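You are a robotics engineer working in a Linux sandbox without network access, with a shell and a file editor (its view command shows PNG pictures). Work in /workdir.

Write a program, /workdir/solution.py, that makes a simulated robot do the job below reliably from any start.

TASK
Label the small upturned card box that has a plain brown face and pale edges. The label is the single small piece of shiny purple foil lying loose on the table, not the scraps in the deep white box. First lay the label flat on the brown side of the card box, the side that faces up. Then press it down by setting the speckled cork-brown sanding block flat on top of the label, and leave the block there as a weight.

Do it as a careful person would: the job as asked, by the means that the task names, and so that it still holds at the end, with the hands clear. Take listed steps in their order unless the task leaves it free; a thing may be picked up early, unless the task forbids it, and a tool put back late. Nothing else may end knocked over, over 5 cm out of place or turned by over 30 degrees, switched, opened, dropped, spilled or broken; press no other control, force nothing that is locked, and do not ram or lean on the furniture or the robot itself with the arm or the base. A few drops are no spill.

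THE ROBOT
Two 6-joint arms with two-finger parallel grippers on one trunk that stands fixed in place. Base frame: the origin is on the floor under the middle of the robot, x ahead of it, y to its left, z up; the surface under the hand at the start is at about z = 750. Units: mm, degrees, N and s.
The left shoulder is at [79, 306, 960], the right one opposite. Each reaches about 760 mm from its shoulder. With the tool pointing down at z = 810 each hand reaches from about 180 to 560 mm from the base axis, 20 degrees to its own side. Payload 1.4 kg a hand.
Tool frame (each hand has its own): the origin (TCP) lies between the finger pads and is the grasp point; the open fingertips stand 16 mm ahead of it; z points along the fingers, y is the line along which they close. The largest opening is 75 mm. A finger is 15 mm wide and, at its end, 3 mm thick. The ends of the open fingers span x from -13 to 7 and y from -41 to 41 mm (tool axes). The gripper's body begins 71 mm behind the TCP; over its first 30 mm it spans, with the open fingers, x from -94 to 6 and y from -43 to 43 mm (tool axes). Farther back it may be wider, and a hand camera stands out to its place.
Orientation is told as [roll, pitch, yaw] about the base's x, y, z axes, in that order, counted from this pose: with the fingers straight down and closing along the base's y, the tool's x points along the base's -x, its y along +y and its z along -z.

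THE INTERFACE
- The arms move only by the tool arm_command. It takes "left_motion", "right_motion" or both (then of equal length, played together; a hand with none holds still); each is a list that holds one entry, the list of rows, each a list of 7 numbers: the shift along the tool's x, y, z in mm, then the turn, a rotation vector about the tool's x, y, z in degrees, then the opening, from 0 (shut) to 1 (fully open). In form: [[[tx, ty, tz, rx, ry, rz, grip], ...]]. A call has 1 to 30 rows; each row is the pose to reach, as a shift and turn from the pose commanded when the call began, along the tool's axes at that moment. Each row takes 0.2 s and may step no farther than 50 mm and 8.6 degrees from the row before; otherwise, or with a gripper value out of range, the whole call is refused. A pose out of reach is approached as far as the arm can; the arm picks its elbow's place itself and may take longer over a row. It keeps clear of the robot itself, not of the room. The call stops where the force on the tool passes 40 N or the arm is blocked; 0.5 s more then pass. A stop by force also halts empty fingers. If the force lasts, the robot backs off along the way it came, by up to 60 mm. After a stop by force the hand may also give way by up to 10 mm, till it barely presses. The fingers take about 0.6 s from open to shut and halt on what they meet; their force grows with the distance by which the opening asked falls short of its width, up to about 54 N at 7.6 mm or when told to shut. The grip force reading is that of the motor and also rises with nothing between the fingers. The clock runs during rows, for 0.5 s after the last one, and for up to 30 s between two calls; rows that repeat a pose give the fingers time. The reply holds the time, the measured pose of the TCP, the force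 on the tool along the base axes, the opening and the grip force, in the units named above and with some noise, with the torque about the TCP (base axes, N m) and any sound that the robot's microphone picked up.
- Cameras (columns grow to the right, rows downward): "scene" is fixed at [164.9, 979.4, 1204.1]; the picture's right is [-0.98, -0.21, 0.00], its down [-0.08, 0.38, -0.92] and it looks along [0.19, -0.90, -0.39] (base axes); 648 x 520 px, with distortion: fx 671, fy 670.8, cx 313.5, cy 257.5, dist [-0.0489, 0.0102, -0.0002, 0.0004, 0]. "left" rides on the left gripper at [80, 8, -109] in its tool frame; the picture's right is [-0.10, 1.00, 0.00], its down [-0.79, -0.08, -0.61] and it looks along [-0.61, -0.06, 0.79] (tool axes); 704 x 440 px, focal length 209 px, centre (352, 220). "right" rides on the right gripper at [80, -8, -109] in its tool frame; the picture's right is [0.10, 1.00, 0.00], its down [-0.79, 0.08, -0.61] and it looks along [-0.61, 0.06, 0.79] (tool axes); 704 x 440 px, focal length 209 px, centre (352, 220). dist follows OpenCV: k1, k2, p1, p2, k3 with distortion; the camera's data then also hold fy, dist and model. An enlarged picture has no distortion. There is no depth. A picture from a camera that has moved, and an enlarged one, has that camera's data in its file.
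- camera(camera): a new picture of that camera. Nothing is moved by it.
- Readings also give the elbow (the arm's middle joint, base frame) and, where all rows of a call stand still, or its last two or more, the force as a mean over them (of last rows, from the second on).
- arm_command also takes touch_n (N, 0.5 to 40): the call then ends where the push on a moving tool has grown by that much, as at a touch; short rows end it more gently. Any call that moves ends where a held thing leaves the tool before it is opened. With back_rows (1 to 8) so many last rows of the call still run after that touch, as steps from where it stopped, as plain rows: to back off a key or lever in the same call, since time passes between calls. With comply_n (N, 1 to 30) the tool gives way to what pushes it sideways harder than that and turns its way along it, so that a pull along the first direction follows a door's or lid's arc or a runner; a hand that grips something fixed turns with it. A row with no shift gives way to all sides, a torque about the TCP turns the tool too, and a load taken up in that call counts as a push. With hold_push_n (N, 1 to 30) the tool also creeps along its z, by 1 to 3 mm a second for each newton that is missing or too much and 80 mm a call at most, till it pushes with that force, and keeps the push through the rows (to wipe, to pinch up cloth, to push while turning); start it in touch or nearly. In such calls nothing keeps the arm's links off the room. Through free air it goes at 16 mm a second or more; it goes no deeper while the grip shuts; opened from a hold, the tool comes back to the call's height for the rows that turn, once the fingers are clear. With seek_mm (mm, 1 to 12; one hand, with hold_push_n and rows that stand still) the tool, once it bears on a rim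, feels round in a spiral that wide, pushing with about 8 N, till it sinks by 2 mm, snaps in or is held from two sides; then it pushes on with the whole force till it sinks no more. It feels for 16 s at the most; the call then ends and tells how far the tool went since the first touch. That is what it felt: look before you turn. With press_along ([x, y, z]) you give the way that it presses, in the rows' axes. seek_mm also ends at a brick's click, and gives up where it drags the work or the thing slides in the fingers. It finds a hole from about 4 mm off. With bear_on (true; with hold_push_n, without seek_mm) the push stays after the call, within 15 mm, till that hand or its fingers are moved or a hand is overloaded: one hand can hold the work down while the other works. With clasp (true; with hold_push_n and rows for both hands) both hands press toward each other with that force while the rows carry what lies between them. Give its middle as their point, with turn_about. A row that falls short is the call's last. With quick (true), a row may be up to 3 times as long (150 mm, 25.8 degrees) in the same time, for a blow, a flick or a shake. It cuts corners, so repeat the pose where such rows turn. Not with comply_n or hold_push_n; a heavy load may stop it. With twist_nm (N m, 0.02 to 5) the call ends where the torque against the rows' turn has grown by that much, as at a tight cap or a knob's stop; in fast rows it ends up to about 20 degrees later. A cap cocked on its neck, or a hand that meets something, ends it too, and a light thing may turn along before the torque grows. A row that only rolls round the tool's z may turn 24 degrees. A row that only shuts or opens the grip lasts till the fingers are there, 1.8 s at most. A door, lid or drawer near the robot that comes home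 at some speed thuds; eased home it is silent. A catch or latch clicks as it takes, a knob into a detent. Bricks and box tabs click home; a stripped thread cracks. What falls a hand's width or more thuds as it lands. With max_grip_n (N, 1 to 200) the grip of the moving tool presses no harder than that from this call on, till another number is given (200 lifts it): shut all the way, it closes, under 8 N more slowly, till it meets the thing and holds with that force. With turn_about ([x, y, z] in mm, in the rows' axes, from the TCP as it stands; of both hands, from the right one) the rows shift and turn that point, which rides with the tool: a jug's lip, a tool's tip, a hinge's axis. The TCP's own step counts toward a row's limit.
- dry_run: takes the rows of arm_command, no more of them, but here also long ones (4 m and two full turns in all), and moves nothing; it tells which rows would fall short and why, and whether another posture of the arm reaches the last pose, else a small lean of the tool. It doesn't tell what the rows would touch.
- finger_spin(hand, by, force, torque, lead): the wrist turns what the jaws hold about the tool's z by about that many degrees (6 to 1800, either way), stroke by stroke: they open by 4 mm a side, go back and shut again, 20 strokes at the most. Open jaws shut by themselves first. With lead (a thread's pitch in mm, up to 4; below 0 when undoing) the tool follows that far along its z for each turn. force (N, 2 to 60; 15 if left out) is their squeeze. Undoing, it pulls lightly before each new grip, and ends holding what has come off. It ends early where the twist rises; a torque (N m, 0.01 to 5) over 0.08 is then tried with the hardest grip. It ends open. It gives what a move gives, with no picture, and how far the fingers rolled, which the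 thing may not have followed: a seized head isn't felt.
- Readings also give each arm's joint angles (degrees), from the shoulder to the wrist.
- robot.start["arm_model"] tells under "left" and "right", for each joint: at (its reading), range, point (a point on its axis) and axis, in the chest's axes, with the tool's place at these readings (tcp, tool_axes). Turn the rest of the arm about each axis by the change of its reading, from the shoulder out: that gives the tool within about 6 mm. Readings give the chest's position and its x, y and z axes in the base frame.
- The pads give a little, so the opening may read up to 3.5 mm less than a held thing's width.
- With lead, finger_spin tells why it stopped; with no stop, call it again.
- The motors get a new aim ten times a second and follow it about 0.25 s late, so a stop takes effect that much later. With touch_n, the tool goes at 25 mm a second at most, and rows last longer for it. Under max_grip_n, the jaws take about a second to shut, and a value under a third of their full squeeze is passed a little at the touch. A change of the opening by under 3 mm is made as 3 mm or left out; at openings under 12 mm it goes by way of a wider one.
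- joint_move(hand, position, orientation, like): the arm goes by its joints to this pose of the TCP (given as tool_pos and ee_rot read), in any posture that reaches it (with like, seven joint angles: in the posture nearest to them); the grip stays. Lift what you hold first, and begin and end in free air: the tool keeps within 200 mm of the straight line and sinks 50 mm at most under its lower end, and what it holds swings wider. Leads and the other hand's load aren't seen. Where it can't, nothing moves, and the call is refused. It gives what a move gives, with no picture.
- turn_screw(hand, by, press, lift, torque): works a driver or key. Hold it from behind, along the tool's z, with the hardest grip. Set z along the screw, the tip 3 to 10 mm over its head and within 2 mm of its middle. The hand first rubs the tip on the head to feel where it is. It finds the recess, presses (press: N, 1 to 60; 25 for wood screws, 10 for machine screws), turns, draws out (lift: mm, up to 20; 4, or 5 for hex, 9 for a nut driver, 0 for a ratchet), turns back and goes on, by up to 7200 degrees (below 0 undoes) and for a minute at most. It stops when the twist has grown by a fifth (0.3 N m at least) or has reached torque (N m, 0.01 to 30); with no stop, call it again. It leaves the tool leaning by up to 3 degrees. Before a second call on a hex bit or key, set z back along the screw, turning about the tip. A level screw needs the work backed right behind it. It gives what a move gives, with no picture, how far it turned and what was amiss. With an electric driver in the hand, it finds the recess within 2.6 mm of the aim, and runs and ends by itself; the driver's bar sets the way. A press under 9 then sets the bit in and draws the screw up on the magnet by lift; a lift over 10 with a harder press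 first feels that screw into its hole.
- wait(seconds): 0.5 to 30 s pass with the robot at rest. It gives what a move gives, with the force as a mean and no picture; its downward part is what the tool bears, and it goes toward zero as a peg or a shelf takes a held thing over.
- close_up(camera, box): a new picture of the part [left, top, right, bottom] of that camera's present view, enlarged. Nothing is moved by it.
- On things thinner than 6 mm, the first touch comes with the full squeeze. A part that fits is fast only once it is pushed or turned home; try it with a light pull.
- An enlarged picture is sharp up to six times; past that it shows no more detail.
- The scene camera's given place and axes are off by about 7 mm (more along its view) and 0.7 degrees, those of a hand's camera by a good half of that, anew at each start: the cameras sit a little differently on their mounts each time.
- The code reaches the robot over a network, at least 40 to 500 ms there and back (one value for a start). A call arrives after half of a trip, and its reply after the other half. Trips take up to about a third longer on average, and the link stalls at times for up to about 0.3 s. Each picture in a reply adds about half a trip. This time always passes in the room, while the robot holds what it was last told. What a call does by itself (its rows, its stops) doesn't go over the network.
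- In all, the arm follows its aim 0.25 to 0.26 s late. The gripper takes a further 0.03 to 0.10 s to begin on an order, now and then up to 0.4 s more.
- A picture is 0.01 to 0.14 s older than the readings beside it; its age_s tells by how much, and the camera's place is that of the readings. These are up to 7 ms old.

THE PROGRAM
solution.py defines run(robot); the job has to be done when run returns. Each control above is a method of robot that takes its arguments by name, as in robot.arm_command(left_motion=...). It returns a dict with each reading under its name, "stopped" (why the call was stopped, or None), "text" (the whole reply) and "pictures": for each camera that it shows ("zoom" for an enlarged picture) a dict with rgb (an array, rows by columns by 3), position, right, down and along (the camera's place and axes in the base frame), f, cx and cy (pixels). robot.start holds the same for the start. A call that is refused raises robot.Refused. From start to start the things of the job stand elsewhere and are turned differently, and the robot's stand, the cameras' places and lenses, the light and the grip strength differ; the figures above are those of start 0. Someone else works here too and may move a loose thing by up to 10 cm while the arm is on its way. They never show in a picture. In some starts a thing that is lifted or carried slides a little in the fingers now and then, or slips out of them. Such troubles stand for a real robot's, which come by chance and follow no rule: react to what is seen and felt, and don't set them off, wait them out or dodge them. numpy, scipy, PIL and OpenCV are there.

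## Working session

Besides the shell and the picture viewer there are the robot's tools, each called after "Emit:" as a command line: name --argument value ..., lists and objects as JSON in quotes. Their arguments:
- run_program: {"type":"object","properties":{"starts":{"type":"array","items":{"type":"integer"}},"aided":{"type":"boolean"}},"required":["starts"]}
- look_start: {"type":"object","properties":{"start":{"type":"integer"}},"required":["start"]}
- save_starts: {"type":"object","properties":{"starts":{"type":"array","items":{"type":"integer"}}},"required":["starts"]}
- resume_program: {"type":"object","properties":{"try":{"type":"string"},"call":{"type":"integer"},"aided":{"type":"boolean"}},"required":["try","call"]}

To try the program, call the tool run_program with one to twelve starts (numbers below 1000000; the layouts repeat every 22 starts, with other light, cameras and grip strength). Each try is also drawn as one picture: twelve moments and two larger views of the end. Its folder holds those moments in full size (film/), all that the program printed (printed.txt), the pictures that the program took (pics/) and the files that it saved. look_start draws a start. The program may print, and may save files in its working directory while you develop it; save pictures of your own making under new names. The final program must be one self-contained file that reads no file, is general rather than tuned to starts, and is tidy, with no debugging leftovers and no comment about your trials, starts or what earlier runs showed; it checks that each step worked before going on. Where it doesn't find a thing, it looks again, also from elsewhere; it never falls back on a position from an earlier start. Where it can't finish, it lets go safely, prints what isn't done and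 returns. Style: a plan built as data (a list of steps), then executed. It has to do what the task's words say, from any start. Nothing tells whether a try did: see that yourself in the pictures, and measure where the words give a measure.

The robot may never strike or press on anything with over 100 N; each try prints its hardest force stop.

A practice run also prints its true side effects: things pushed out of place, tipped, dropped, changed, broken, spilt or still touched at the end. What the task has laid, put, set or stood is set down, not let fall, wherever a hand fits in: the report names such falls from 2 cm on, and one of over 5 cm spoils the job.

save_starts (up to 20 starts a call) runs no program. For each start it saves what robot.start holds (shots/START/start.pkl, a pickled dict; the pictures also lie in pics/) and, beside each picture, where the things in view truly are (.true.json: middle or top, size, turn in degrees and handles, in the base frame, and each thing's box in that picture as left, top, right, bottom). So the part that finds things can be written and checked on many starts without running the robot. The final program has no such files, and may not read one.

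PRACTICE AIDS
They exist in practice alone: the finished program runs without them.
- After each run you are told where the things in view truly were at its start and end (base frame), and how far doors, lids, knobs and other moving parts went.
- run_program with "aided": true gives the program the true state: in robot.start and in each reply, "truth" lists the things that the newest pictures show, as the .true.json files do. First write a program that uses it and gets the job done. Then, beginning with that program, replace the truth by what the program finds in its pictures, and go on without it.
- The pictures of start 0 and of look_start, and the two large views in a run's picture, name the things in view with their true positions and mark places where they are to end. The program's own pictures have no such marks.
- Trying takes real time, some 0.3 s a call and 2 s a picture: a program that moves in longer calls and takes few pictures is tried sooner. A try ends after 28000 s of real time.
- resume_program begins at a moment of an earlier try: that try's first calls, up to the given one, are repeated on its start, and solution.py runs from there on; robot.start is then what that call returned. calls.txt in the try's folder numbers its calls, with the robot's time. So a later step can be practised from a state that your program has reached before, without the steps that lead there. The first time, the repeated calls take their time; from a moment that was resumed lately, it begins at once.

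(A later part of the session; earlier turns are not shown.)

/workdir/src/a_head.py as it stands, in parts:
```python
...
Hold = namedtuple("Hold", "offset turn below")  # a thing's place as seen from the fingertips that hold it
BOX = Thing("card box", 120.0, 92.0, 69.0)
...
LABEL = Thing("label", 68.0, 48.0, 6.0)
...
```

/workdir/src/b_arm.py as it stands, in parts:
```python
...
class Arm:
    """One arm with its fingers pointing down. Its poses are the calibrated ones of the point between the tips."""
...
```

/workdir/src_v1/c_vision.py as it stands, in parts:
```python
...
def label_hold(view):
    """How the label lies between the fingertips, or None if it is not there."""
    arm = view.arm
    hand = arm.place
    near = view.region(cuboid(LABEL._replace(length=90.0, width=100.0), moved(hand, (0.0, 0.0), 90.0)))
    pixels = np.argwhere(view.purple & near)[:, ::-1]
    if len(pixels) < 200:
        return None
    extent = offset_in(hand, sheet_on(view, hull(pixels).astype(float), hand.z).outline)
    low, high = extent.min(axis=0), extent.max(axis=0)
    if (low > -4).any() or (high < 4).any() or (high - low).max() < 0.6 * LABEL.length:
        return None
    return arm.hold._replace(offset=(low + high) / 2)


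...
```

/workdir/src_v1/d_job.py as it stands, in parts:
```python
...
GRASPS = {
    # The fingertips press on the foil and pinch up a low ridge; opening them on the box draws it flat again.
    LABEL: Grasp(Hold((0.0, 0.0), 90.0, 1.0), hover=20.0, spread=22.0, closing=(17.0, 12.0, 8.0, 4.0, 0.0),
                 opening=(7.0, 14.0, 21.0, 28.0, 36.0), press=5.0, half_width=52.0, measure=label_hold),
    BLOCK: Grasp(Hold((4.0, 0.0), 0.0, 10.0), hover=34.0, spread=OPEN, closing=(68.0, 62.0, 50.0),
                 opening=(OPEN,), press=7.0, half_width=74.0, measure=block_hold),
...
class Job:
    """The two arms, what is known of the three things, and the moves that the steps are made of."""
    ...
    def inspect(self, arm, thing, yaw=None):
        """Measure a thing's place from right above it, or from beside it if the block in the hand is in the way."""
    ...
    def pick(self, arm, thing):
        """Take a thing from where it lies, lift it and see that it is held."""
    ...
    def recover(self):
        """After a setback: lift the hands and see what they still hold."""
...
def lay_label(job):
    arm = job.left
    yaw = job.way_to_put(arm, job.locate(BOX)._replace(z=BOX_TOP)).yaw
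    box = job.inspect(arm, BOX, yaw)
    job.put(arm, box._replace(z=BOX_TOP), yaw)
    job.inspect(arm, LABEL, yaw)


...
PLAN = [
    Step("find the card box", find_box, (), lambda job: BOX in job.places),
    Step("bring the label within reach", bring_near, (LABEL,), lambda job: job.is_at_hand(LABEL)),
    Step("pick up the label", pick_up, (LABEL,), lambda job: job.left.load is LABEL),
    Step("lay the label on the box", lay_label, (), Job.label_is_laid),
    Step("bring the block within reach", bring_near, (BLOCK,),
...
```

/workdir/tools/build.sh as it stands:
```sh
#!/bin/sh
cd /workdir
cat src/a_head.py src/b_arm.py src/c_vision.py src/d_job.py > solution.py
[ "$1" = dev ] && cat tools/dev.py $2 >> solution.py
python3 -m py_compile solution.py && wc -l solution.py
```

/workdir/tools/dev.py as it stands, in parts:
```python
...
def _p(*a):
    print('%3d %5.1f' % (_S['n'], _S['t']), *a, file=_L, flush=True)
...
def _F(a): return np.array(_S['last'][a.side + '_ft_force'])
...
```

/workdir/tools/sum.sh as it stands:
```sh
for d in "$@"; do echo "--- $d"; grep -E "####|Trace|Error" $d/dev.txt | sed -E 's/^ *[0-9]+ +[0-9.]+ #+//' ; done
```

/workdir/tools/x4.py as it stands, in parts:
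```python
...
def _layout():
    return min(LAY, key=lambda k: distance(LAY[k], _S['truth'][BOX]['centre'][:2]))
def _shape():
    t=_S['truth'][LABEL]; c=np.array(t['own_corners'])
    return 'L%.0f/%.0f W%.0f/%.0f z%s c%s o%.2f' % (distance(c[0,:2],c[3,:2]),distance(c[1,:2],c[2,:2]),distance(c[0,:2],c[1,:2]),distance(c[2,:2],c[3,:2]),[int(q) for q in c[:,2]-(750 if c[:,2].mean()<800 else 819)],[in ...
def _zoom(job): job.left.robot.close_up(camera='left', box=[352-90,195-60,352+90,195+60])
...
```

Emit:
run_program --starts '[12,14,13,9]' --aided true

```text
start 12: the program ran to its end; ended at 79 s after 39 calls; force stops 0; side effects: none; picture: runs/016_start12/film.png
truly, at the start (base frame, mm): offcut of foil middle [275.0, 55.0, 754.0], its own corners [[233.0, 61.0, 761.0], [256.0, 19.0, 754.0], [317.0, 50.0, 756.0], [292.0, 91.0, 760.0]], 100% lying open; upturned card box middle [264.0, 207.0, 784.0], turned 153.0 degrees; sanding block middle [400.0, -86.0, 765.0], turned 89.0 degrees; swivel lid middle [447.0, 193.0, 780.0], turned to 128.7 degrees (shut 0.0, open 135.0); wooden pot middle [448.0, 128.0, 761.0], turned -80.0 degrees; wooden box middle [450.0, 105.0, 763.0], turned -86.0 degrees; wooden pot middle [390.0, 38.0, 758.0], turned -50.0 degrees; wrapped parcel middle [635.0, 177.0, 834.0], turned -89.0 degrees; wooden box middle [269.0, 480.0, 846.0], turned 159.0 degrees; wrapped parcel middle [632.0, 176.0, 801.0], turned -90.0 degrees; free end of the tape middle [233.0, -328.0, 828.0], slid to 0.0 (shut 0.0, open 45.0); wrapped parcel middle [635.0, 281.0, 834.0], turned -89.0 degrees; swivel lid middle [273.0, 496.0, 851.0], turned to -0.0 degrees (shut 0.0, open 135.0); swivel lid middle [397.0, 506.0, 866.0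], turned to -0.0 degrees (shut 0.0, open 135.0); wooden box middle [397.0, 506.0, 849.0], turned -157.0 degrees; wrapped parcel middle [633.0, 281.0, 801.0], turned -89.0 degrees
truly, at the end (base frame, mm): offcut of foil middle [257.0, 186.0, 823.0], its own corners [[226.0, 174.0, 829.0], [269.0, 158.0, 822.0], [286.0, 202.0, 833.0], [247.0, 220.0, 830.0]], 79% lying open; upturned card box middle [264.0, 207.0, 784.0], turned 153.0 degrees; sanding block middle [400.0, -86.0, 765.0], turned 89.0 degrees; free end of the tape middle [233.0, -328.0, 828.0], slid to 0.0 (shut 0.0, open 45.0); tape roll middle [317.0, -326.0, 808.0], turned to 0.0 degrees (shut 0.0, open 360.0); swivel lid middle [447.0, 193.0, 780.0], turned to 128.7 degrees (shut 0.0, open 135.0); ball of spoilt foil middle [449.0, -406.0, 910.0], turned 98.0 degrees; red tape dispenser middle [305.0, -326.0, 798.0], turned -89.0 degrees; wooden pot middle [448.0, 128.0, 761.0], turned -80.0 degrees; wooden box middle [450.0, 105.0, 763.0], turned -86.0 degrees; wooden pot middle [390.0, 38.0, 758.0], turned -50.0 degrees; small patterned box middle [282.0, -397.0, 758.0], turned -92.0 degrees; offcut of foil middle [461.0, -466.0, 933.0], its own corners [[422.0, -427.0, 920.0], [449.0, -521.0, 932.0], [502.0, -505.0, 946.0], [476.0, -413.0, 927.0]], 100% lying open; ball of spoilt foil middle [447.0, -495.0, 911.0], turned -74.0 degrees; red gift box lid middle [286.0, -516.0, 783.0], turned -93.0 degrees; wooden box middle [269.0, 480.0, 846.0], turned 159.0 degrees
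truly, parts that move: swivel lid turns from 0 (shut) to 135 (open) degrees: 128.7 at the start, 128.7 to 128.7 on the way, 128.7 at the end; free end of the tape slides from 0 (shut) to 45 (open) mm: 0 at the start, 0 to 0 on the way, 0 at the end; swivel lid turns from 0 (shut) to 135 (open) degrees: -0 at the start, -0 to -0 on the way, -0 at the end; swivel lid turns from 0 (shut) to 135 (open) degrees: -0 at the start, -0 to -0 on the way, -0 at the end; tape roll turns from 0 (shut) to 360 (open) degrees: 0 at the start, 0 to 0 on the way, 0 at the end; swivel lid turns from 0 (shut) to 135 (open) degrees: 128.7 at the start, 128.7 to 128.7 on the way, 128.7 at the end

start 14: the program ran to its end; ended at 66 s after 41 calls; force stops 0; side effects: none; picture: runs/016_start14/film.png
truly, at the start (base frame, mm): offcut of foil middle [375.0, 155.0, 754.0], its own corners [[333.0, 161.0, 761.0], [356.0, 119.0, 754.0], [417.0, 150.0, 756.0], [392.0, 191.0, 760.0]], 100% lying open; upturned card box middle [335.0, 264.0, 784.0], turned 93.0 degrees; sanding block middle [349.0, -8.0, 765.0], turned -86.0 degrees; free end of the tape middle [333.0, -228.0, 828.0], slid to 0.0 (shut 0.0, open 45.0); tape roll middle [417.0, -226.0, 808.0], turned to 0.0 degrees (shut 0.0, open 360.0); red tape dispenser middle [405.0, -226.0, 798.0], turned -89.0 degrees; wooden pot middle [490.0, 138.0, 758.0], turned -50.0 degrees; swivel lid middle [548.0, 293.0, 780.0], turned to 128.7 degrees (shut 0.0, open 135.0); wooden pot middle [548.0, 228.0, 761.0], turned -80.0 degrees; small patterned box middle [382.0, -297.0, 758.0], turned -92.0 degrees; wooden box middle [550.0, 205.0, 763.0], turned -86.0 degrees; wooden box middle [369.0, 580.0, 846.0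], turned 159.0 degrees; swivel lid middle [373.0, 596.0, 851.0], turned to -0.0 degrees (shut 0.0, open 135.0); wooden pot middle [636.0, -50.0, 783.0], turned 123.0 degrees; swivel lid middle [306.0, 612.0, 810.0], turned to -0.0 degrees (shut 0.0, open 135.0); ball of spoilt foil middle [549.0, -306.0, 910.0], turned 98.0 degrees
truly, at the end (base frame, mm): offcut of foil middle [322.0, 263.0, 822.0], its own corners [[297.0, 283.0, 831.0], [297.0, 239.0, 820.0], [349.0, 241.0, 828.0], [351.0, 285.0, 826.0]], 78% lying open; upturned card box middle [335.0, 264.0, 784.0], turned 93.0 degrees; sanding block middle [349.0, -8.0, 765.0], turned -86.0 degrees; free end of the tape middle [333.0, -228.0, 828.0], slid to 0.0 (shut 0.0, open 45.0); wooden pot middle [490.0, 138.0, 758.0], turned -50.0 degrees; red gift box lid middle [386.0, -416.0, 783.0], turned -93.0 degrees; swivel lid middle [548.0, 293.0, 780.0], turned to 128.7 degrees (shut 0.0, open 135.0); wooden pot middle [548.0, 228.0, 761.0], turned -80.0 degrees; tape roll middle [417.0, -226.0, 808.0], turned to 0.0 degrees (shut 0.0, open 360.0); wooden box middle [550.0, 205.0, 763.0], turned -86.0 degrees; small patterned box middle [382.0, -297.0, 758.0], turned -92.0 degrees; red tape dispenser middle [405.0, -226.0, 798.0], turned -89.0 degrees; ball of spoilt foil middle [549.0, -306.0, 910.0], turned 98.0 degrees; offcut of foil middle [561.0, -366.0, 933.0], its own corners [[522.0, -327.0, 920.0], [549.0, -421.0, 932.0], [602.0, -405.0, 946.0], [576.0, -313.0, 927.0]], 100% lying open; ball of spoilt foil middle [598.0, -293.0, 910.0], turned 51.0 degrees; lattice lid middle [415.0, -618.0, 784.0], turned to -0.0 degrees (shut 0.0, open 100.0)
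truly, parts that move: free end of the tape slides from 0 (shut) to 45 (open) mm: 0 at the start, 0 to 0 on the way, 0 at the end; tape roll turns from 0 (shut) to 360 (open) degrees: 0 at the start, 0 to 0 on the way, 0 at the end; swivel lid turns from 0 (shut) to 135 (open) degrees: 128.7 at the start, 128.7 to 128.7 on the way, 128.7 at the end; swivel lid turns from 0 (shut) to 135 (open) degrees: -0 at the start, -0 to -0 on the way, -0 at the end; swivel lid turns from 0 (shut) to 135 (open) degrees: -0 at the start, -0 to -0 on the way, -0 at the end; swivel lid turns from 0 (shut) to 135 (open) degrees: 128.7 at the start, 128.7 to 128.7 on the way, 128.7 at the end; lattice lid turns from 0 (shut) to 100 (open) degrees: -0 at the start, -0 to -0 on the way, -0 at the end

start 13: the program ran to its end; ended at 30 s after 15 calls; force stops 0; side effects: none; picture: runs/016_start13/film.png
truly, at the start (base frame, mm): offcut of foil middle [275.0, 55.0, 754.0], its own corners [[233.0, 61.0, 761.0], [256.0, 19.0, 754.0], [317.0, 50.0, 756.0], [292.0, 91.0, 760.0]], 100% lying open; upturned card box middle [259.0, 253.0, 784.0], turned -83.0 degrees; sanding block middle [325.0, -83.0, 765.0], turned 34.0 degrees; wooden pot middle [390.0, 38.0, 758.0], turned -50.0 degrees; wooden pot lid middle [507.0, -138.0, 782.0], turned -108.0 degrees; wooden pot middle [505.0, -159.0, 779.0], turned -115.0 degrees; swivel lid middle [447.0, 193.0, 780.0], turned to 128.7 degrees (shut 0.0, open 135.0); wooden pot middle [536.0, -150.0, 783.0], turned 123.0 degrees; tape roll middle [317.0, -326.0, 808.0], turned to 0.0 degrees (shut 0.0, open 360.0); wooden pot middle [502.0, -227.0, 780.0], turned -95.0 degrees; wooden pot middle [535.0, -136.0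, 762.0], turned 165.0 degrees; wooden pot lid middle [534.0, -177.0, 774.0], turned -86.0 degrees; free end of the tape middle [233.0, -328.0, 828.0], slid to 0.0 (shut 0.0, open 45.0); wooden box middle [450.0, 105.0, 763.0], turned -86.0 degrees; wooden box middle [269.0, 480.0, 846.0], turned 159.0 degrees; red tape dispenser middle [305.0, -326.0, 798.0], turned -89.0 degrees
truly, at the end (base frame, mm): offcut of foil middle [275.0, 55.0, 754.0], its own corners [[233.0, 61.0, 761.0], [256.0, 19.0, 754.0], [317.0, 50.0, 756.0], [292.0, 91.0, 760.0]], 100% lying open; upturned card box middle [259.0, 253.0, 784.0], turned -83.0 degrees; sanding block middle [325.0, -83.0, 765.0], turned 34.0 degrees; free end of the tape middle [233.0, -328.0, 828.0], slid to 0.0 (shut 0.0, open 45.0); tape roll middle [317.0, -326.0, 808.0], turned to 0.0 degrees (shut 0.0, open 360.0); wooden pot middle [390.0, 38.0, 758.0], turned -50.0 degrees; ball of spoilt foil middle [449.0, -406.0, 910.0], turned 98.0 degrees; red tape dispenser middle [305.0, -326.0, 798.0], turned -89.0 degrees; wooden box middle [450.0, 105.0, 763.0], turned -86.0 degrees; small patterned box middle [282.0, -397.0, 758.0], turned -92.0 degrees; wooden pot middle [448.0, 128.0, 761.0], turned -80.0 degrees; swivel lid middle [447.0, 193.0, 780.0], turned to 128.7 degrees (shut 0.0, open 135.0); red gift box lid middle [286.0, -516.0, 783.0], turned -93.0 degrees; wooden pot middle [500.0, -316.0, 779.0], turned -75.0 degrees; wooden pot lid middle [499.0, -282.0, 782.0], turned -111.0 degrees; ribbon reel middle [483.0, -418.0, 774.0], turned -90.0 degrees
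truly, parts that move: swivel lid turns from 0 (shut) to 135 (open) degrees: 128.7 at the start, 128.7 to 128.7 on the way, 128.7 at the end; tape roll turns from 0 (shut) to 360 (open) degrees: 0 at the start, 0 to 0 on the way, 0 at the end; free end of the tape slides from 0 (shut) to 45 (open) mm: 0 at the start, 0 to 0 on the way, 0 at the end; swivel lid turns from 0 (shut) to 135 (open) degrees: 128.7 at the start, 128.7 to 128.7 on the way, 128.7 at the end; swivel lid turns from 0 (shut) to 135 (open) degrees: -0 at the start, -0 to -0 on the way, -0 at the end

start 9: the program ran to its end; ended at 33 s after 21 calls; force stops 0; side effects: none; picture: runs/016_start9/film.png
truly, at the start (base frame, mm): offcut of foil middle [325.0, 205.0, 754.0], its own corners [[283.0, 211.0, 761.0], [306.0, 169.0, 754.0], [367.0, 200.0, 756.0], [342.0, 241.0, 760.0]], 100% lying open; upturned card box middle [356.0, 365.0, 784.0], turned 0.0 degrees; sanding block middle [440.0, 97.0, 765.0], turned 10.0 degrees; wooden box middle [319.0, 630.0, 846.0], turned 159.0 degrees; swivel lid middle [323.0, 646.0, 851.0], turned to -0.0 degrees (shut 0.0, open 135.0); free end of the tape middle [283.0, -178.0, 828.0], slid to 0.0 (shut 0.0, open 45.0); swivel lid middle [256.0, 662.0, 810.0], turned to -0.0 degrees (shut 0.0, open 135.0); swivel lid middle [447.0, 656.0, 866.0], turned to -0.0 degrees (shut 0.0, open 135.0); wooden box middle [360.0, 677.0, 823.0], turned -70.0 degrees; tape roll middle [367.0, -176.0, 808.0], turned to 0.0 degrees (shut 0.0, open 360.0); wooden box middle [447.0, 656.0, 849.0], turned -157.0 degrees; wooden box middle [257.0, 678.0, 809.0], turned 169.0 degrees; swivel lid middle [498.0, 343.0, 780.0], turned to 128.7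 degrees (shut 0.0, open 135.0); red tape dispenser middle [355.0, -176.0, 798.0], turned -89.0 degrees; swivel lid middle [258.0, 696.0, 809.0], turned to 0.0 degrees (shut 0.0, open 135.0); swivel lid middle [444.0, 653.0, 785.0], turned to 0.0 degrees (shut 0.0, open 135.0)
truly, at the end (base frame, mm): offcut of foil middle [322.0, 211.0, 753.0], its own corners [[281.0, 216.0, 759.0], [305.0, 175.0, 759.0], [363.0, 206.0, 759.0], [339.0, 247.0, 762.0]], 100% lying open; upturned card box middle [356.0, 365.0, 784.0], turned 0.0 degrees; sanding block middle [440.0, 97.0, 765.0], turned 10.0 degrees; wooden pot middle [440.0, 188.0, 758.0], turned -50.0 degrees; red gift box lid middle [336.0, -366.0, 783.0], turned -93.0 degrees; wooden box middle [500.0, 255.0, 763.0], turned -86.0 degrees; free end of the tape middle [283.0, -178.0, 828.0], slid to 0.0 (shut 0.0, open 45.0); wooden pot middle [498.0, 278.0, 761.0], turned -80.0 degrees; swivel lid middle [498.0, 343.0, 780.0], turned to 128.7 degrees (shut 0.0, open 135.0); small patterned box middle [332.0, -247.0, 758.0], turned -92.0 degrees; offcut of foil middle [511.0, -316.0, 933.0], its own corners [[472.0, -277.0, 920.0], [499.0, -371.0, 932.0], [552.0, -355.0, 946.0], [526.0, -263.0, 927.0]], 100% lying open; tape roll middle [367.0, -176.0, 808.0], turned to 0.0 degrees (shut 0.0, open 360.0); ball of spoilt foil middle [499.0, -256.0, 910.0], turned 98.0 degrees; red tape dispenser middle [355.0, -176.0, 798.0], turned -89.0 degrees; ball of spoilt foil middle [548.0, -243.0, 910.0], turned 51.0 degrees; wooden pot lid middle [557.0, 12.0, 782.0], turned -108.0 degrees
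truly, parts that move: swivel lid turns from 0 (shut) to 135 (open) degrees: -0 at the start, -0 to -0 on the way, -0 at the end; free end of the tape slides from 0 (shut) to 45 (open) mm: 0 at the start, 0 to 0 on the way, 0 at the end; swivel lid turns from 0 (shut) to 135 (open) degrees: -0 at the start, -0 to -0 on the way, -0 at the end; swivel lid turns from 0 (shut) to 135 (open) degrees: -0 at the start, -0 to -0 on the way, -0 at the end; tape roll turns from 0 (shut) to 360 (open) degrees: 0 at the start, 0 to 0 on the way, 0 at the end; swivel lid turns from 0 (shut) to 135 (open) degrees: 128.7 at the start, 128.7 to 128.7 on the way, 128.7 at the end; swivel lid turns from 0 (shut) to 135 (open) degrees: 0 at the start, 0 to 0 on the way, 0 at the end; swivel lid turns from 0 (shut) to 135 (open) degrees: 0 at the start, 0 to 0 on the way, 0 at the end
```

```bash
cd /workdir; sh tools/sum.sh runs/016*
```

```text
--- runs/016_start12
 variant {'s': 40}
 F 6.3 L67/67 W48/48 z[1, 8, 7, 12] c[275, 56, 752] o1.00
 w29.0 F 6.9 L65/66 W47/47 z[1, 9, 8, 14] c[278, 57, 753] o1.00
 w18.2 F 6.6 L63/64 W46/47 z[1, 10, 9, 15] c[280, 59, 753] o1.00
 w8.8 F 5.5 L52/55 W48/47 z[1, 8, 9, 15] c[279, 59, 753] o0.86
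 w1.3 F 5.5 L48/39 W46/41 z[9, 2, 18, 11] c[279, 59, 754] o0.68
 F 7.5 L49/40 W46/42 z[8, 2, 17, 12] c[266, 205, 823] o0.69
 w10.3 F 0.9 L49/43 W46/42 z[8, 2, 16, 11] c[265, 202, 823] o0.76
 w20.3 F 1.0 L50/46 W46/43 z[8, 2, 13, 12] c[263, 199, 823] o0.77
 w30.4 F 1.9 L53/49 W46/43 z[8, 2, 11, 10] c[261, 196, 823] o0.81
 w40.3 F 1.0 L53/49 W46/44 z[8, 2, 10, 8] c[259, 191, 823] o0.82
 w50.2 F 1.8 L51/48 W47/43 z[7, 2, 14, 12] c[257, 187, 823] o0.80
 laid L51/47 W46/43 z[10, 3, 14, 11] c[257, 186, 823] o0.79
--- runs/016_start13
 variant {'s': 28, 'turn': 0}
!!!!! the fingertips did not come to bear on the label L66/68 W48/48 z[11, 4, 6, 10] c[275, 55, 754] o1.00
--- runs/016_start14
 variant {'s': 40}
 F 5.4 L68/67 W47/47 z[1, 8, 7, 12] c[376, 156, 752] o1.00
 w30.1 F 4.5 L61/65 W47/48 z[2, 9, 4, 14] c[376, 156, 753] o0.98
 w17.8 F 5.5 L50/53 W47/47 z[4, 7, 4, 13] c[376, 156, 754] o0.82
 w8.5 F 5.5 L47/43 W45/47 z[7, 8, 5, 13] c[377, 156, 754] o0.74
 w1.5 F 5.8 L41/34 W46/46 z[7, 3, 3, 9] c[378, 156, 754] o0.58
 F 7.0 L42/33 W46/45 z[7, 2, 4, 10] c[329, 260, 823] o0.56
 w10.2 F 6.1 L46/42 W47/44 z[6, 0, 8, 10] c[330, 262, 823] o0.64
 w20.0 F 6.4 L52/50 W44/41 z[11, 2, 12, 11] c[331, 262, 823] o0.77
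 w30.0 F 5.3 L56/52 W44/44 z[11, 1, 9, 6] c[330, 262, 822] o0.79
 w40.0 F 5.5 L56/52 W44/43 z[11, 1, 9, 6] c[326, 262, 822] o0.78
 w50.3 F 5.9 L56/52 W44/44 z[10, 1, 9, 8] c[323, 263, 823] o0.78
 laid L54/52 W44/44 z[12, 1, 9, 7] c[322, 263, 822] o0.78
--- runs/016_start9
 variant {'s': 28, 'turn': 0}
 F 6.1 L64/65 W49/48 z[3, 9, 9, 15] c[326, 205, 753] o1.00
 w17.3 F 5.8 L65/65 W48/48 z[2, 10, 9, 15] c[324, 208, 753] o1.00
 w8.5 F 7.0 L66/66 W49/47 z[3, 9, 10, 13] c[323, 209, 753] o1.00
 w0.0 F 7.1 L64/64 W47/47 z[8, 10, 10, 14] c[322, 211, 753] o1.00
!!!!! the label is not in the hand L66/66 W48/48 z[9, 9, 9, 12] c[322, 211, 753] o1.00
```

```bash
cd /workdir; python3 - <<'E'
import pickle
d=pickle.load(open('runs/016_start13/dev.pkl','rb'))
for o in d['log'][-9:]:
    if 'left_joint angles' in o: print(o['left_tool_pos'],o['left_ee_rot'],o['stopped'], [l[-90:] for l in o['text'].split('\n') if 'short' in l or 'reach' in l])
E
cat > tools/x5.py <<'E'
def _run(robot):
    job = Job(robot); arm = job.left; V = VARIANTS[_layout()]; _p('##### variant', V); job.inspect(arm, BOX)
    g = Arm.grip
    def grip(a, *o):
        if len(o) > 2:
            _p('#### F', _F(a)[2], _shape())
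            for k in range(0, len(o), 2):
                g(a, *o[k:k + 2]); _p('#### w%.1f' % a.width, 'F', _F(a)[2], _shape())
            _zoom(job)
        else: g(a, *o)
    Arm.grip = grip
    s = V['s']
    for u, v in V['spots']:
        GRASPS[LABEL] = GRASPS[LABEL]._replace(hold=Hold((v, -u), 90.0, 1.0), press=V.get('p', 3.0), spread=s,
            closing=tuple(np.linspace(s, 0, 5)[1:]), opening=(6.0, 12.0, 18.0, 24.0, 30.0, 36.0))
        _p('#### SPOT', u, v)
        try:
            job.pick(arm, LABEL); GRASPS[LABEL] = GRASPS[LABEL]._replace(press=5.0); lay_label(job)
            _p('##### laid', _shape()); break
        except Setback as e: _p('#####!!!!!', e, _shape()); job.recover()
    else: return
    for st in PLAN[4:7]: st.action(job, *st.arguments)
    _p('##### weighed', _shape())
E
sed -i '/^def _run/,$d' tools/x4.py
python3 - <<'E'
s=open('/workdir/src/c_vision.py').read()
s=s.replace("""LABEL._replace(length=90.0, width=100.0)""","""LABEL._replace(length=120.0, width=120.0)""").replace("if (low > -4).any() or (high < 4).any() or","if (low > 3).any() or (high < -3).any() or")
open('/workdir/src/c_vision.py','w').write(s)
E
cat > tools/v.py <<'E'
VARIANTS={12:dict(s=18,spots=[(-9,0),(16,0)]),13:dict(s=18,spots=[(-18,0),(0,15)]),17:dict(s=18,spots=[(16,0),(-9,0)]),4:dict(s=18,spots=[(0,15),(-18,0)]),9:dict(s=18,spots=[(0,-15),(-9,0)]),14:dict(s=18,spots=[(-9,0),(0,-15)])}
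E
tools/build.sh dev "tools/v.py tools/x4.py tools/x5.py"
```

```text
[271.8, 49.4, 879.5] [-1.6, 1.8, -154.1] None []
[270.3, 50.7, 813.3] [-2.2, 1.7, -154.1] None [" can: row 5 (row 5: the arm would meet the robot's body; short by 10.0 mm and 0.0 degrees)"]
[270.7, 50.4, 813.6] [-2.2, 1.7, -154.1] None []
[270.6, 50.4, 812.8] [-2.2, 1.7, -154.1] None []
[269.9, 51.7, 810.1] [-2.7, 1.7, -153.9] None []
[270.6, 52.7, 792.5] [-2.1, 1.6, -154.9] None []
[271.4, 51.9, 908.1] [-1.7, 1.6, -155.4] None []
[270.9, 51.2, 909.8] [-1.4, 1.5, -155.4] None []
1118 solution.py
```

Emit:
run_program --starts '[12,13,17,4,9,14]' --aided true

```text
start 12: the program ran to its end; ended at 53 s after 35 calls; force stops 0; side effects: none; picture: runs/017_start12/film.png
truly, at the start (base frame, mm): offcut of foil middle [275.0, 55.0, 754.0], its own corners [[233.0, 61.0, 761.0], [256.0, 19.0, 754.0], [317.0, 50.0, 756.0], [292.0, 91.0, 760.0]], 100% lying open; upturned card box middle [264.0, 207.0, 784.0], turned 153.0 degrees; sanding block middle [400.0, -86.0, 765.0], turned 89.0 degrees; swivel lid middle [447.0, 193.0, 780.0], turned to 128.7 degrees (shut 0.0, open 135.0); wooden pot middle [448.0, 128.0, 761.0], turned -80.0 degrees; wooden box middle [450.0, 105.0, 763.0], turned -86.0 degrees; wooden pot middle [390.0, 38.0, 758.0], turned -50.0 degrees; wrapped parcel middle [635.0, 177.0, 834.0], turned -89.0 degrees; wooden box middle [269.0, 480.0, 846.0], turned 159.0 degrees; wrapped parcel middle [632.0, 176.0, 801.0], turned -90.0 degrees; free end of the tape middle [233.0, -328.0, 828.0], slid to 0.0 (shut 0.0, open 45.0); wrapped parcel middle [635.0, 281.0, 834.0], turned -89.0 degrees; swivel lid middle [273.0, 496.0, 851.0], turned to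 -0.0 degrees (shut 0.0, open 135.0); swivel lid middle [397.0, 506.0, 866.0], turned to -0.0 degrees (shut 0.0, open 135.0); wooden box middle [397.0, 506.0, 849.0], turned -157.0 degrees; wrapped parcel middle [633.0, 281.0, 801.0], turned -89.0 degrees
truly, at the end (base frame, mm): offcut of foil middle [286.0, 61.0, 753.0], its own corners [[247.0, 74.0, 759.0], [262.0, 31.0, 757.0], [324.0, 46.0, 758.0], [310.0, 92.0, 760.0]], 100% lying open; upturned card box middle [321.0, 206.0, 784.0], turned 155.0 degrees; sanding block middle [400.0, -86.0, 765.0], turned 89.0 degrees; wooden pot middle [390.0, 38.0, 758.0], turned -50.0 degrees; free end of the tape middle [233.0, -328.0, 828.0], slid to 0.0 (shut 0.0, open 45.0); tape roll middle [317.0, -326.0, 808.0], turned to 0.0 degrees (shut 0.0, open 360.0); wooden box middle [450.0, 105.0, 763.0], turned -86.0 degrees; wooden pot middle [448.0, 128.0, 761.0], turned -80.0 degrees; ball of spoilt foil middle [449.0, -406.0, 910.0], turned 98.0 degrees; red tape dispenser middle [305.0, -326.0, 798.0], turned -89.0 degrees; swivel lid middle [447.0, 193.0, 780.0], turned to 128.7 degrees (shut 0.0, open 135.0); small patterned box middle [282.0, -397.0, 758.0], turned -92.0 degrees; offcut of foil middle [461.0, -466.0, 933.0], its own corners [[422.0, -427.0, 920.0], [449.0, -521.0, 932.0], [502.0, -505.0, 946.0], [476.0, -413.0, 927.0]], 100% lying open; red gift box lid middle [286.0, -516.0, 783.0], turned -93.0 degrees; ball of spoilt foil middle [466.0, -543.0, 910.0], turned 67.0 degrees; wooden pot lid middle [507.0, -138.0, 782.0], turned -108.0 degrees
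truly, parts that move: swivel lid turns from 0 (shut) to 135 (open) degrees: 128.7 at the start, 128.7 to 128.7 on the way, 128.7 at the end; free end of the tape slides from 0 (shut) to 45 (open) mm: 0 at the start, 0 to 0 on the way, 0 at the end; swivel lid turns from 0 (shut) to 135 (open) degrees: -0 at the start, -0 to -0 on the way, -0 at the end; swivel lid turns from 0 (shut) to 135 (open) degrees: -0 at the start, -0 to -0 on the way, -0 at the end; tape roll turns from 0 (shut) to 360 (open) degrees: 0 at the start, 0 to 0 on the way, 0 at the end; swivel lid turns from 0 (shut) to 135 (open) degrees: 128.7 at the start, 128.7 to 128.7 on the way, 128.7 at the end

start 13: the program ran to its end; ended at 43 s after 26 calls; force stops 0; side effects: none; picture: runs/017_start13/film.png
truly, at the start (base frame, mm): offcut of foil middle [275.0, 55.0, 754.0], its own corners [[233.0, 61.0, 761.0], [256.0, 19.0, 754.0], [317.0, 50.0, 756.0], [292.0, 91.0, 760.0]], 100% lying open; upturned card box middle [259.0, 253.0, 784.0], turned -83.0 degrees; sanding block middle [325.0, -83.0, 765.0], turned 34.0 degrees; wooden pot middle [390.0, 38.0, 758.0], turned -50.0 degrees; wooden pot lid middle [507.0, -138.0, 782.0], turned -108.0 degrees; wooden pot middle [505.0, -159.0, 779.0], turned -115.0 degrees; swivel lid middle [447.0, 193.0, 780.0], turned to 128.7 degrees (shut 0.0, open 135.0); wooden pot middle [536.0, -150.0, 783.0], turned 123.0 degrees; tape roll middle [317.0, -326.0, 808.0], turned to 0.0 degrees (shut 0.0, open 360.0); wooden pot middle [502.0, -227.0, 780.0], turned -95.0 degrees; wooden pot middle [535.0, -136.0, 762.0], turned 165.0 degrees; wooden pot lid middle [534.0, -177.0, 774.0], turned -86.0 degrees; free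 end of the tape middle [233.0, -328.0, 828.0], slid to 0.0 (shut 0.0, open 45.0); wooden box middle [450.0, 105.0, 763.0], turned -86.0 degrees; wooden box middle [269.0, 480.0, 846.0], turned 159.0 degrees; red tape dispenser middle [305.0, -326.0, 798.0], turned -89.0 degrees
truly, at the end (base frame, mm): offcut of foil middle [278.0, 55.0, 753.0], its own corners [[237.0, 64.0, 755.0], [256.0, 23.0, 758.0], [318.0, 45.0, 757.0], [298.0, 89.0, 761.0]], 100% lying open; upturned card box middle [259.0, 253.0, 784.0], turned -83.0 degrees; sanding block middle [325.0, -83.0, 765.0], turned 34.0 degrees; free end of the tape middle [233.0, -328.0, 828.0], slid to 0.0 (shut 0.0, open 45.0); wooden pot middle [390.0, 38.0, 758.0], turned -50.0 degrees; tape roll middle [317.0, -326.0, 808.0], turned to 0.0 degrees (shut 0.0, open 360.0); ball of spoilt foil middle [449.0, -406.0, 910.0], turned 98.0 degrees; red tape dispenser middle [305.0, -326.0, 798.0], turned -89.0 degrees; small patterned box middle [282.0, -397.0, 758.0], turned -92.0 degrees; wooden box middle [450.0, 105.0, 763.0], turned -86.0 degrees; wooden pot middle [448.0, 128.0, 761.0], turned -80.0 degrees; swivel lid middle [447.0, 193.0, 780.0], turned to 128.7 degrees (shut 0.0, open 135.0); red gift box lid middle [286.0, -516.0, 783.0], turned -93.0 degrees; wooden pot middle [500.0, -316.0, 779.0], turned -75.0 degrees; wooden pot lid middle [499.0, -282.0, 782.0], turned -111.0 degrees; ribbon reel middle [483.0, -418.0, 774.0], turned -90.0 degrees
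truly, parts that move: swivel lid turns from 0 (shut) to 135 (open) degrees: 128.7 at the start, 128.7 to 128.7 on the way, 128.7 at the end; tape roll turns from 0 (shut) to 360 (open) degrees: 0 at the start, 0 to 0 on the way, 0 at the end; free end of the tape slides from 0 (shut) to 45 (open) mm: 0 at the start, 0 to 0 on the way, 0 at the end; swivel lid turns from 0 (shut) to 135 (open) degrees: 128.7 at the start, 128.7 to 128.7 on the way, 128.7 at the end; swivel lid turns from 0 (shut) to 135 (open) degrees: -0 at the start, -0 to -0 on the way, -0 at the end

start 17: the program ran to its end; ended at 56 s after 34 calls; force stops 0; side effects: none; picture: runs/017_start17/film.png
truly, at the start (base frame, mm): offcut of foil middle [275.0, 55.0, 754.0], its own corners [[233.0, 61.0, 761.0], [256.0, 19.0, 754.0], [317.0, 50.0, 756.0], [292.0, 91.0, 760.0]], 100% lying open; upturned card box middle [328.0, 301.0, 784.0], turned -58.0 degrees; sanding block middle [276.0, -132.0, 765.0], turned -101.0 degrees; wooden pot middle [390.0, 38.0, 758.0], turned -50.0 degrees; wooden pot lid middle [507.0, -137.0, 782.0], turned -108.0 degrees; swivel lid middle [447.0, 193.0, 780.0], turned to 128.7 degrees (shut 0.0, open 135.0); wooden pot middle [536.0, -150.0, 783.0], turned 123.0 degrees; wooden box middle [269.0, 480.0, 846.0], turned 159.0 degrees; tape roll middle [317.0, -326.0, 808.0], turned to 0.0 degrees (shut 0.0, open 360.0); wooden pot middle [535.0, -136.0, 762.0], turned 165.0 degrees; wooden pot middle [503.0, -227.0, 780.0], turned -95.0 degrees; wooden pot lid middle [534.0, -177.0, 774.0], turned -86.0 degrees; wooden box middle [450.0, 105.0, 763.0], turned -86.0 degrees; swivel lid middle [273.0, 496.0, 851.0], turned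 to -0.0 degrees (shut 0.0, open 135.0); wooden pot lid middle [533.0, -214.0, 776.0], turned -90.0 degrees; red tape dispenser middle [305.0, -326.0, 798.0], turned -88.0 degrees
truly, at the end (base frame, mm): offcut of foil middle [287.0, 68.0, 752.0], its own corners [[245.0, 74.0, 753.0], [268.0, 31.0, 757.0], [329.0, 61.0, 756.0], [306.0, 102.0, 761.0]], 100% lying open; upturned card box middle [328.0, 301.0, 784.0], turned -58.0 degrees; sanding block middle [276.0, -132.0, 765.0], turned -101.0 degrees; free end of the tape middle [233.0, -328.0, 828.0], slid to 0.0 (shut 0.0, open 45.0); wooden pot middle [390.0, 38.0, 758.0], turned -50.0 degrees; tape roll middle [317.0, -326.0, 808.0], turned to 0.0 degrees (shut 0.0, open 360.0); red tape dispenser middle [305.0, -326.0, 798.0], turned -88.0 degrees; wooden box middle [450.0, 105.0, 763.0], turned -86.0 degrees; ball of spoilt foil middle [449.0, -406.0, 910.0], turned 98.0 degrees; wooden pot middle [448.0, 128.0, 761.0], turned -80.0 degrees; small patterned box middle [282.0, -397.0, 758.0], turned -92.0 degrees; swivel lid middle [447.0, 193.0, 780.0], turned to 128.7 degrees (shut 0.0, open 135.0); red gift box lid middle [286.0, -516.0, 783.0], turned -93.0 degrees; ball of spoilt foil middle [466.0, -543.0, 910.0], turned 67.0 degrees; wooden pot lid middle [499.0, -296.0, 785.0], turned -105.0 degrees; wooden pot middle [500.0, -315.0, 779.0], turned -75.0 degrees
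truly, parts that move: swivel lid turns from 0 (shut) to 135 (open) degrees: 128.7 at the start, 128.7 to 128.7 on the way, 128.7 at the end; tape roll turns from 0 (shut) to 360 (open) degrees: 0 at the start, 0 to 0 on the way, 0 at the end; swivel lid turns from 0 (shut) to 135 (open) degrees: -0 at the start, -0 to -0 on the way, -0 at the end; swivel lid turns from 0 (shut) to 135 (open) degrees: -0 at the start, -0 to -0 on the way, -0 at the end; swivel lid turns from 0 (shut) to 135 (open) degrees: 0 at the start, 0 to 0 on the way, 0 at the end; swivel lid turns from 0 (shut) to 135 (open) degrees: 0 at the start, 0 to 0 on the way, 0 at the end; swivel lid turns from 0 (shut) to 135 (open) degrees: 128.7 at the start, 128.7 to 128.7 on the way, 128.7 at the end; free end of the tape slides from 0 (shut) to 45 (open) mm: 0 at the start, 0 to 0 on the way, 0 at the end

start 4: the program ran to its end; ended at 143 s after 74 calls; force stops 0; side effects: none; picture: runs/017_start4/film.png
truly, at the start (base frame, mm): offcut of foil middle [325.0, 5.0, 754.0], its own corners [[283.0, 11.0, 761.0], [306.0, -31.0, 754.0], [367.0, 0.0, 756.0], [342.0, 41.0, 760.0]], 100% lying open; upturned card box middle [363.0, 238.0, 784.0], turned 142.0 degrees; sanding block middle [276.0, -87.0, 765.0], turned -80.0 degrees; wooden pot middle [440.0, -12.0, 758.0], turned -50.0 degrees; wooden pot lid middle [557.0, -188.0, 782.0], turned -108.0 degrees; wooden pot middle [555.0, -209.0, 779.0], turned -115.0 degrees; tape roll middle [367.0, -376.0, 808.0], turned to 0.0 degrees (shut 0.0, open 360.0); free end of the tape middle [283.0, -378.0, 828.0], slid to 0.0 (shut 0.0, open 45.0); wooden pot middle [586.0, -200.0, 783.0], turned 123.0 degrees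; wooden pot middle [585.0, -186.0, 762.0], turned 165.0 degrees; red tape dispenser middle [355.0, -376.0, 798.0], turned -89.0 degrees; wooden pot lid middle [584.0, -227.0, 774.0], turned -86.0 degrees; wooden pot lid middle [583.0, -264.0, 776.0], turned -90.0 degrees; wooden box middle [319.0, 430.0, 846.0], turned 159.0 degrees; wooden box middle [500.0, 55.0, 763.0], turned -86.0 degrees; wooden pot lid middle [621.0, -190.0, 783.0], turned -85.0 degrees
truly, at the end (base frame, mm): offcut of foil middle [379.0, 334.0, 751.0], its own corners [[343.0, 324.0, 750.0], [362.0, 363.0, 751.0], [417.0, 344.0, 750.0], [397.0, 299.0, 751.0]], 95% lying open; upturned card box middle [362.0, 238.0, 784.0], turned 143.0 degrees; sanding block middle [350.0, 235.0, 834.0], turned 48.0 degrees; free end of the tape middle [283.0, -378.0, 828.0], slid to 0.0 (shut 0.0, open 45.0); swivel lid middle [497.0, 143.0, 780.0], turned to 128.7 degrees (shut 0.0, open 135.0); wooden box middle [319.0, 430.0, 846.0], turned 159.0 degrees; swivel lid middle [323.0, 446.0, 851.0], turned to -0.0 degrees (shut 0.0, open 135.0); tape roll middle [367.0, -376.0, 808.0], turned to 0.0 degrees (shut 0.0, open 360.0); red tape dispenser middle [355.0, -376.0, 798.0], turned -89.0 degrees; wooden pot middle [498.0, 78.0, 761.0], turned -80.0 degrees; swivel lid middle [256.0, 462.0, 810.0], turned to -0.0 degrees (shut 0.0, open 135.0); wooden box middle [500.0, 55.0, 763.0], turned -86.0 degrees; small patterned box middle [332.0, -447.0, 758.0], turned -92.0 degrees; wooden box middle [257.0, 478.0, 809.0], turned 169.0 degrees; swivel lid middle [258.0, 496.0, 809.0], turned to 0.0 degrees (shut 0.0, open 135.0); wooden pot middle [440.0, -12.0, 758.0], turned -50.0 degrees
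truly, parts that move: tape roll turns from 0 (shut) to 360 (open) degrees: 0 at the start, 0 to 0 on the way, 0 at the end; free end of the tape slides from 0 (shut) to 45 (open) mm: 0 at the start, 0 to 0 on the way, 0 at the end; swivel lid turns from 0 (shut) to 135 (open) degrees: -0 at the start, -0 to -0 on the way, -0 at the end; swivel lid turns from 0 (shut) to 135 (open) degrees: 128.7 at the start, 128.7 to 128.7 on the way, 128.7 at the end; swivel lid turns from 0 (shut) to 135 (open) degrees: -0 at the start, -0 to -0 on the way, -0 at the end; swivel lid turns from 0 (shut) to 135 (open) degrees: -0 at the start, -0 to -0 on the way, -0 at the end; swivel lid turns from 0 (shut) to 135 (open) degrees: 0 at the start, 0 to 0 on the way, 0 at the end; swivel lid turns from 0 (shut) to 135 (open) degrees: 0 at the start, 0 to 0 on the way, 0 at the end

start 9: the program ran to its end; ended at 56 s after 34 calls; force stops 0; side effects: none; picture: runs/017_start9/film.png
truly, at the start (base frame, mm): offcut of foil middle [325.0, 205.0, 754.0], its own corners [[283.0, 211.0, 761.0], [306.0, 169.0, 754.0], [367.0, 200.0, 756.0], [342.0, 241.0, 760.0]], 100% lying open; upturned card box middle [356.0, 365.0, 784.0], turned 0.0 degrees; sanding block middle [440.0, 97.0, 765.0], turned 10.0 degrees; wooden box middle [319.0, 630.0, 846.0], turned 159.0 degrees; swivel lid middle [323.0, 646.0, 851.0], turned to -0.0 degrees (shut 0.0, open 135.0); free end of the tape middle [283.0, -178.0, 828.0], slid to 0.0 (shut 0.0, open 45.0); swivel lid middle [256.0, 662.0, 810.0], turned to -0.0 degrees (shut 0.0, open 135.0); swivel lid middle [447.0, 656.0, 866.0], turned to -0.0 degrees (shut 0.0, open 135.0); wooden box middle [360.0, 677.0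, 823.0], turned -70.0 degrees; tape roll middle [367.0, -176.0, 808.0], turned to 0.0 degrees (shut 0.0, open 360.0); wooden box middle [447.0, 656.0, 849.0], turned -157.0 degrees; wooden box middle [257.0, 678.0, 809.0], turned 169.0 degrees; swivel lid middle [498.0, 343.0, 780.0], turned to 128.7 degrees (shut 0.0, open 135.0); red tape dispenser middle [355.0, -176.0, 798.0], turned -89.0 degrees; swivel lid middle [258.0, 696.0, 809.0], turned to 0.0 degrees (shut 0.0, open 135.0); swivel lid middle [444.0, 653.0, 785.0], turned to 0.0 degrees (shut 0.0, open 135.0)
truly, at the end (base frame, mm): offcut of foil middle [328.0, 203.0, 758.0], its own corners [[290.0, 204.0, 764.0], [327.0, 175.0, 769.0], [362.0, 191.0, 765.0], [338.0, 229.0, 777.0]], 78% lying open; upturned card box middle [356.0, 365.0, 784.0], turned 0.0 degrees; sanding block middle [440.0, 97.0, 765.0], turned 10.0 degrees; wooden pot middle [440.0, 188.0, 758.0], turned -50.0 degrees; red gift box lid middle [336.0, -366.0, 783.0], turned -93.0 degrees; free end of the tape middle [283.0, -178.0, 828.0], slid to 0.0 (shut 0.0, open 45.0); wooden box middle [500.0, 255.0, 763.0], turned -86.0 degrees; wooden pot middle [498.0, 278.0, 761.0], turned -80.0 degrees; swivel lid middle [498.0, 343.0, 780.0], turned to 128.7 degrees (shut 0.0, open 135.0); small patterned box middle [332.0, -247.0, 758.0], turned -92.0 degrees; offcut of foil middle [511.0, -316.0, 933.0], its own corners [[472.0, -277.0, 920.0], [499.0, -371.0, 932.0], [552.0, -355.0, 946.0], [526.0, -263.0, 927.0]], 100% lying open; tape roll middle [367.0, -176.0, 808.0], turned to 0.0 degrees (shut 0.0, open 360.0); ball of spoilt foil middle [499.0, -256.0, 910.0], turned 98.0 degrees; red tape dispenser middle [355.0, -176.0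, 798.0], turned -89.0 degrees; ball of spoilt foil middle [548.0, -243.0, 910.0], turned 51.0 degrees; wooden pot lid middle [557.0, 12.0, 782.0], turned -108.0 degrees
truly, parts that move: swivel lid turns from 0 (shut) to 135 (open) degrees: -0 at the start, -0 to -0 on the way, -0 at the end; free end of the tape slides from 0 (shut) to 45 (open) mm: 0 at the start, 0 to 0 on the way, 0 at the end; swivel lid turns from 0 (shut) to 135 (open) degrees: -0 at the start, -0 to -0 on the way, -0 at the end; swivel lid turns from 0 (shut) to 135 (open) degrees: -0 at the start, -0 to -0 on the way, -0 at the end; tape roll turns from 0 (shut) to 360 (open) degrees: 0 at the start, 0 to 0 on the way, 0 at the end; swivel lid turns from 0 (shut) to 135 (open) degrees: 128.7 at the start, 128.7 to 128.7 on the way, 128.7 at the end; swivel lid turns from 0 (shut) to 135 (open) degrees: 0 at the start, 0 to 0 on the way, 0 at the end; swivel lid turns from 0 (shut) to 135 (open) degrees: 0 at the start, 0 to 0 on the way, 0 at the end

start 14: the program ran to its end; ended at 47 s after 24 calls; force stops 0; side effects: none; picture: runs/017_start14/film.png
truly, at the start (base frame, mm): offcut of foil middle [375.0, 155.0, 754.0], its own corners [[333.0, 161.0, 761.0], [356.0, 119.0, 754.0], [417.0, 150.0, 756.0], [392.0, 191.0, 760.0]], 100% lying open; upturned card box middle [335.0, 264.0, 784.0], turned 93.0 degrees; sanding block middle [349.0, -8.0, 765.0], turned -86.0 degrees; free end of the tape middle [333.0, -228.0, 828.0], slid to 0.0 (shut 0.0, open 45.0); tape roll middle [417.0, -226.0, 808.0], turned to 0.0 degrees (shut 0.0, open 360.0); red tape dispenser middle [405.0, -226.0, 798.0], turned -89.0 degrees; wooden pot middle [490.0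, 138.0, 758.0], turned -50.0 degrees; swivel lid middle [548.0, 293.0, 780.0], turned to 128.7 degrees (shut 0.0, open 135.0); wooden pot middle [548.0, 228.0, 761.0], turned -80.0 degrees; small patterned box middle [382.0, -297.0, 758.0], turned -92.0 degrees; wooden box middle [550.0, 205.0, 763.0], turned -86.0 degrees; wooden box middle [369.0, 580.0, 846.0], turned 159.0 degrees; swivel lid middle [373.0, 596.0, 851.0], turned to -0.0 degrees (shut 0.0, open 135.0); wooden pot middle [636.0, -50.0, 783.0], turned 123.0 degrees; swivel lid middle [306.0, 612.0, 810.0], turned to -0.0 degrees (shut 0.0, open 135.0); ball of spoilt foil middle [549.0, -306.0, 910.0], turned 98.0 degrees
truly, at the end (base frame, mm): offcut of foil middle [385.0, 162.0, 753.0], its own corners [[344.0, 169.0, 757.0], [365.0, 126.0, 757.0], [426.0, 156.0, 757.0], [402.0, 197.0, 762.0]], 100% lying open; upturned card box middle [335.0, 264.0, 784.0], turned 93.0 degrees; sanding block middle [349.0, -8.0, 765.0], turned -86.0 degrees; wooden pot middle [490.0, 138.0, 758.0], turned -50.0 degrees; wooden box middle [550.0, 205.0, 763.0], turned -86.0 degrees; wooden pot middle [548.0, 228.0, 761.0], turned -80.0 degrees; free end of the tape middle [333.0, -228.0, 828.0], slid to 0.0 (shut 0.0, open 45.0); swivel lid middle [548.0, 293.0, 780.0], turned to 128.7 degrees (shut 0.0, open 135.0); red gift box lid middle [386.0, -416.0, 783.0], turned -93.0 degrees; tape roll middle [417.0, -226.0, 808.0], turned to 0.0 degrees (shut 0.0, open 360.0); small patterned box middle [382.0, -297.0, 758.0], turned -92.0 degrees; red tape dispenser middle [405.0, -226.0, 798.0], turned -89.0 degrees; ball of spoilt foil middle [549.0, -306.0, 910.0], turned 98.0 degrees; wooden pot middle [636.0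, -50.0, 783.0], turned 123.0 degrees; wooden pot lid middle [634.0, -77.0, 774.0], turned -86.0 degrees; wooden pot lid middle [671.0, -40.0, 783.0], turned -85.0 degrees
truly, parts that move: free end of the tape slides from 0 (shut) to 45 (open) mm: 0 at the start, 0 to 0 on the way, 0 at the end; tape roll turns from 0 (shut) to 360 (open) degrees: 0 at the start, 0 to 0 on the way, 0 at the end; swivel lid turns from 0 (shut) to 135 (open) degrees: 128.7 at the start, 128.7 to 128.7 on the way, 128.7 at the end; swivel lid turns from 0 (shut) to 135 (open) degrees: -0 at the start, -0 to -0 on the way, -0 at the end; swivel lid turns from 0 (shut) to 135 (open) degrees: -0 at the start, -0 to -0 on the way, -0 at the end; swivel lid turns from 0 (shut) to 135 (open) degrees: 128.7 at the start, 128.7 to 128.7 on the way, 128.7 at the end
```

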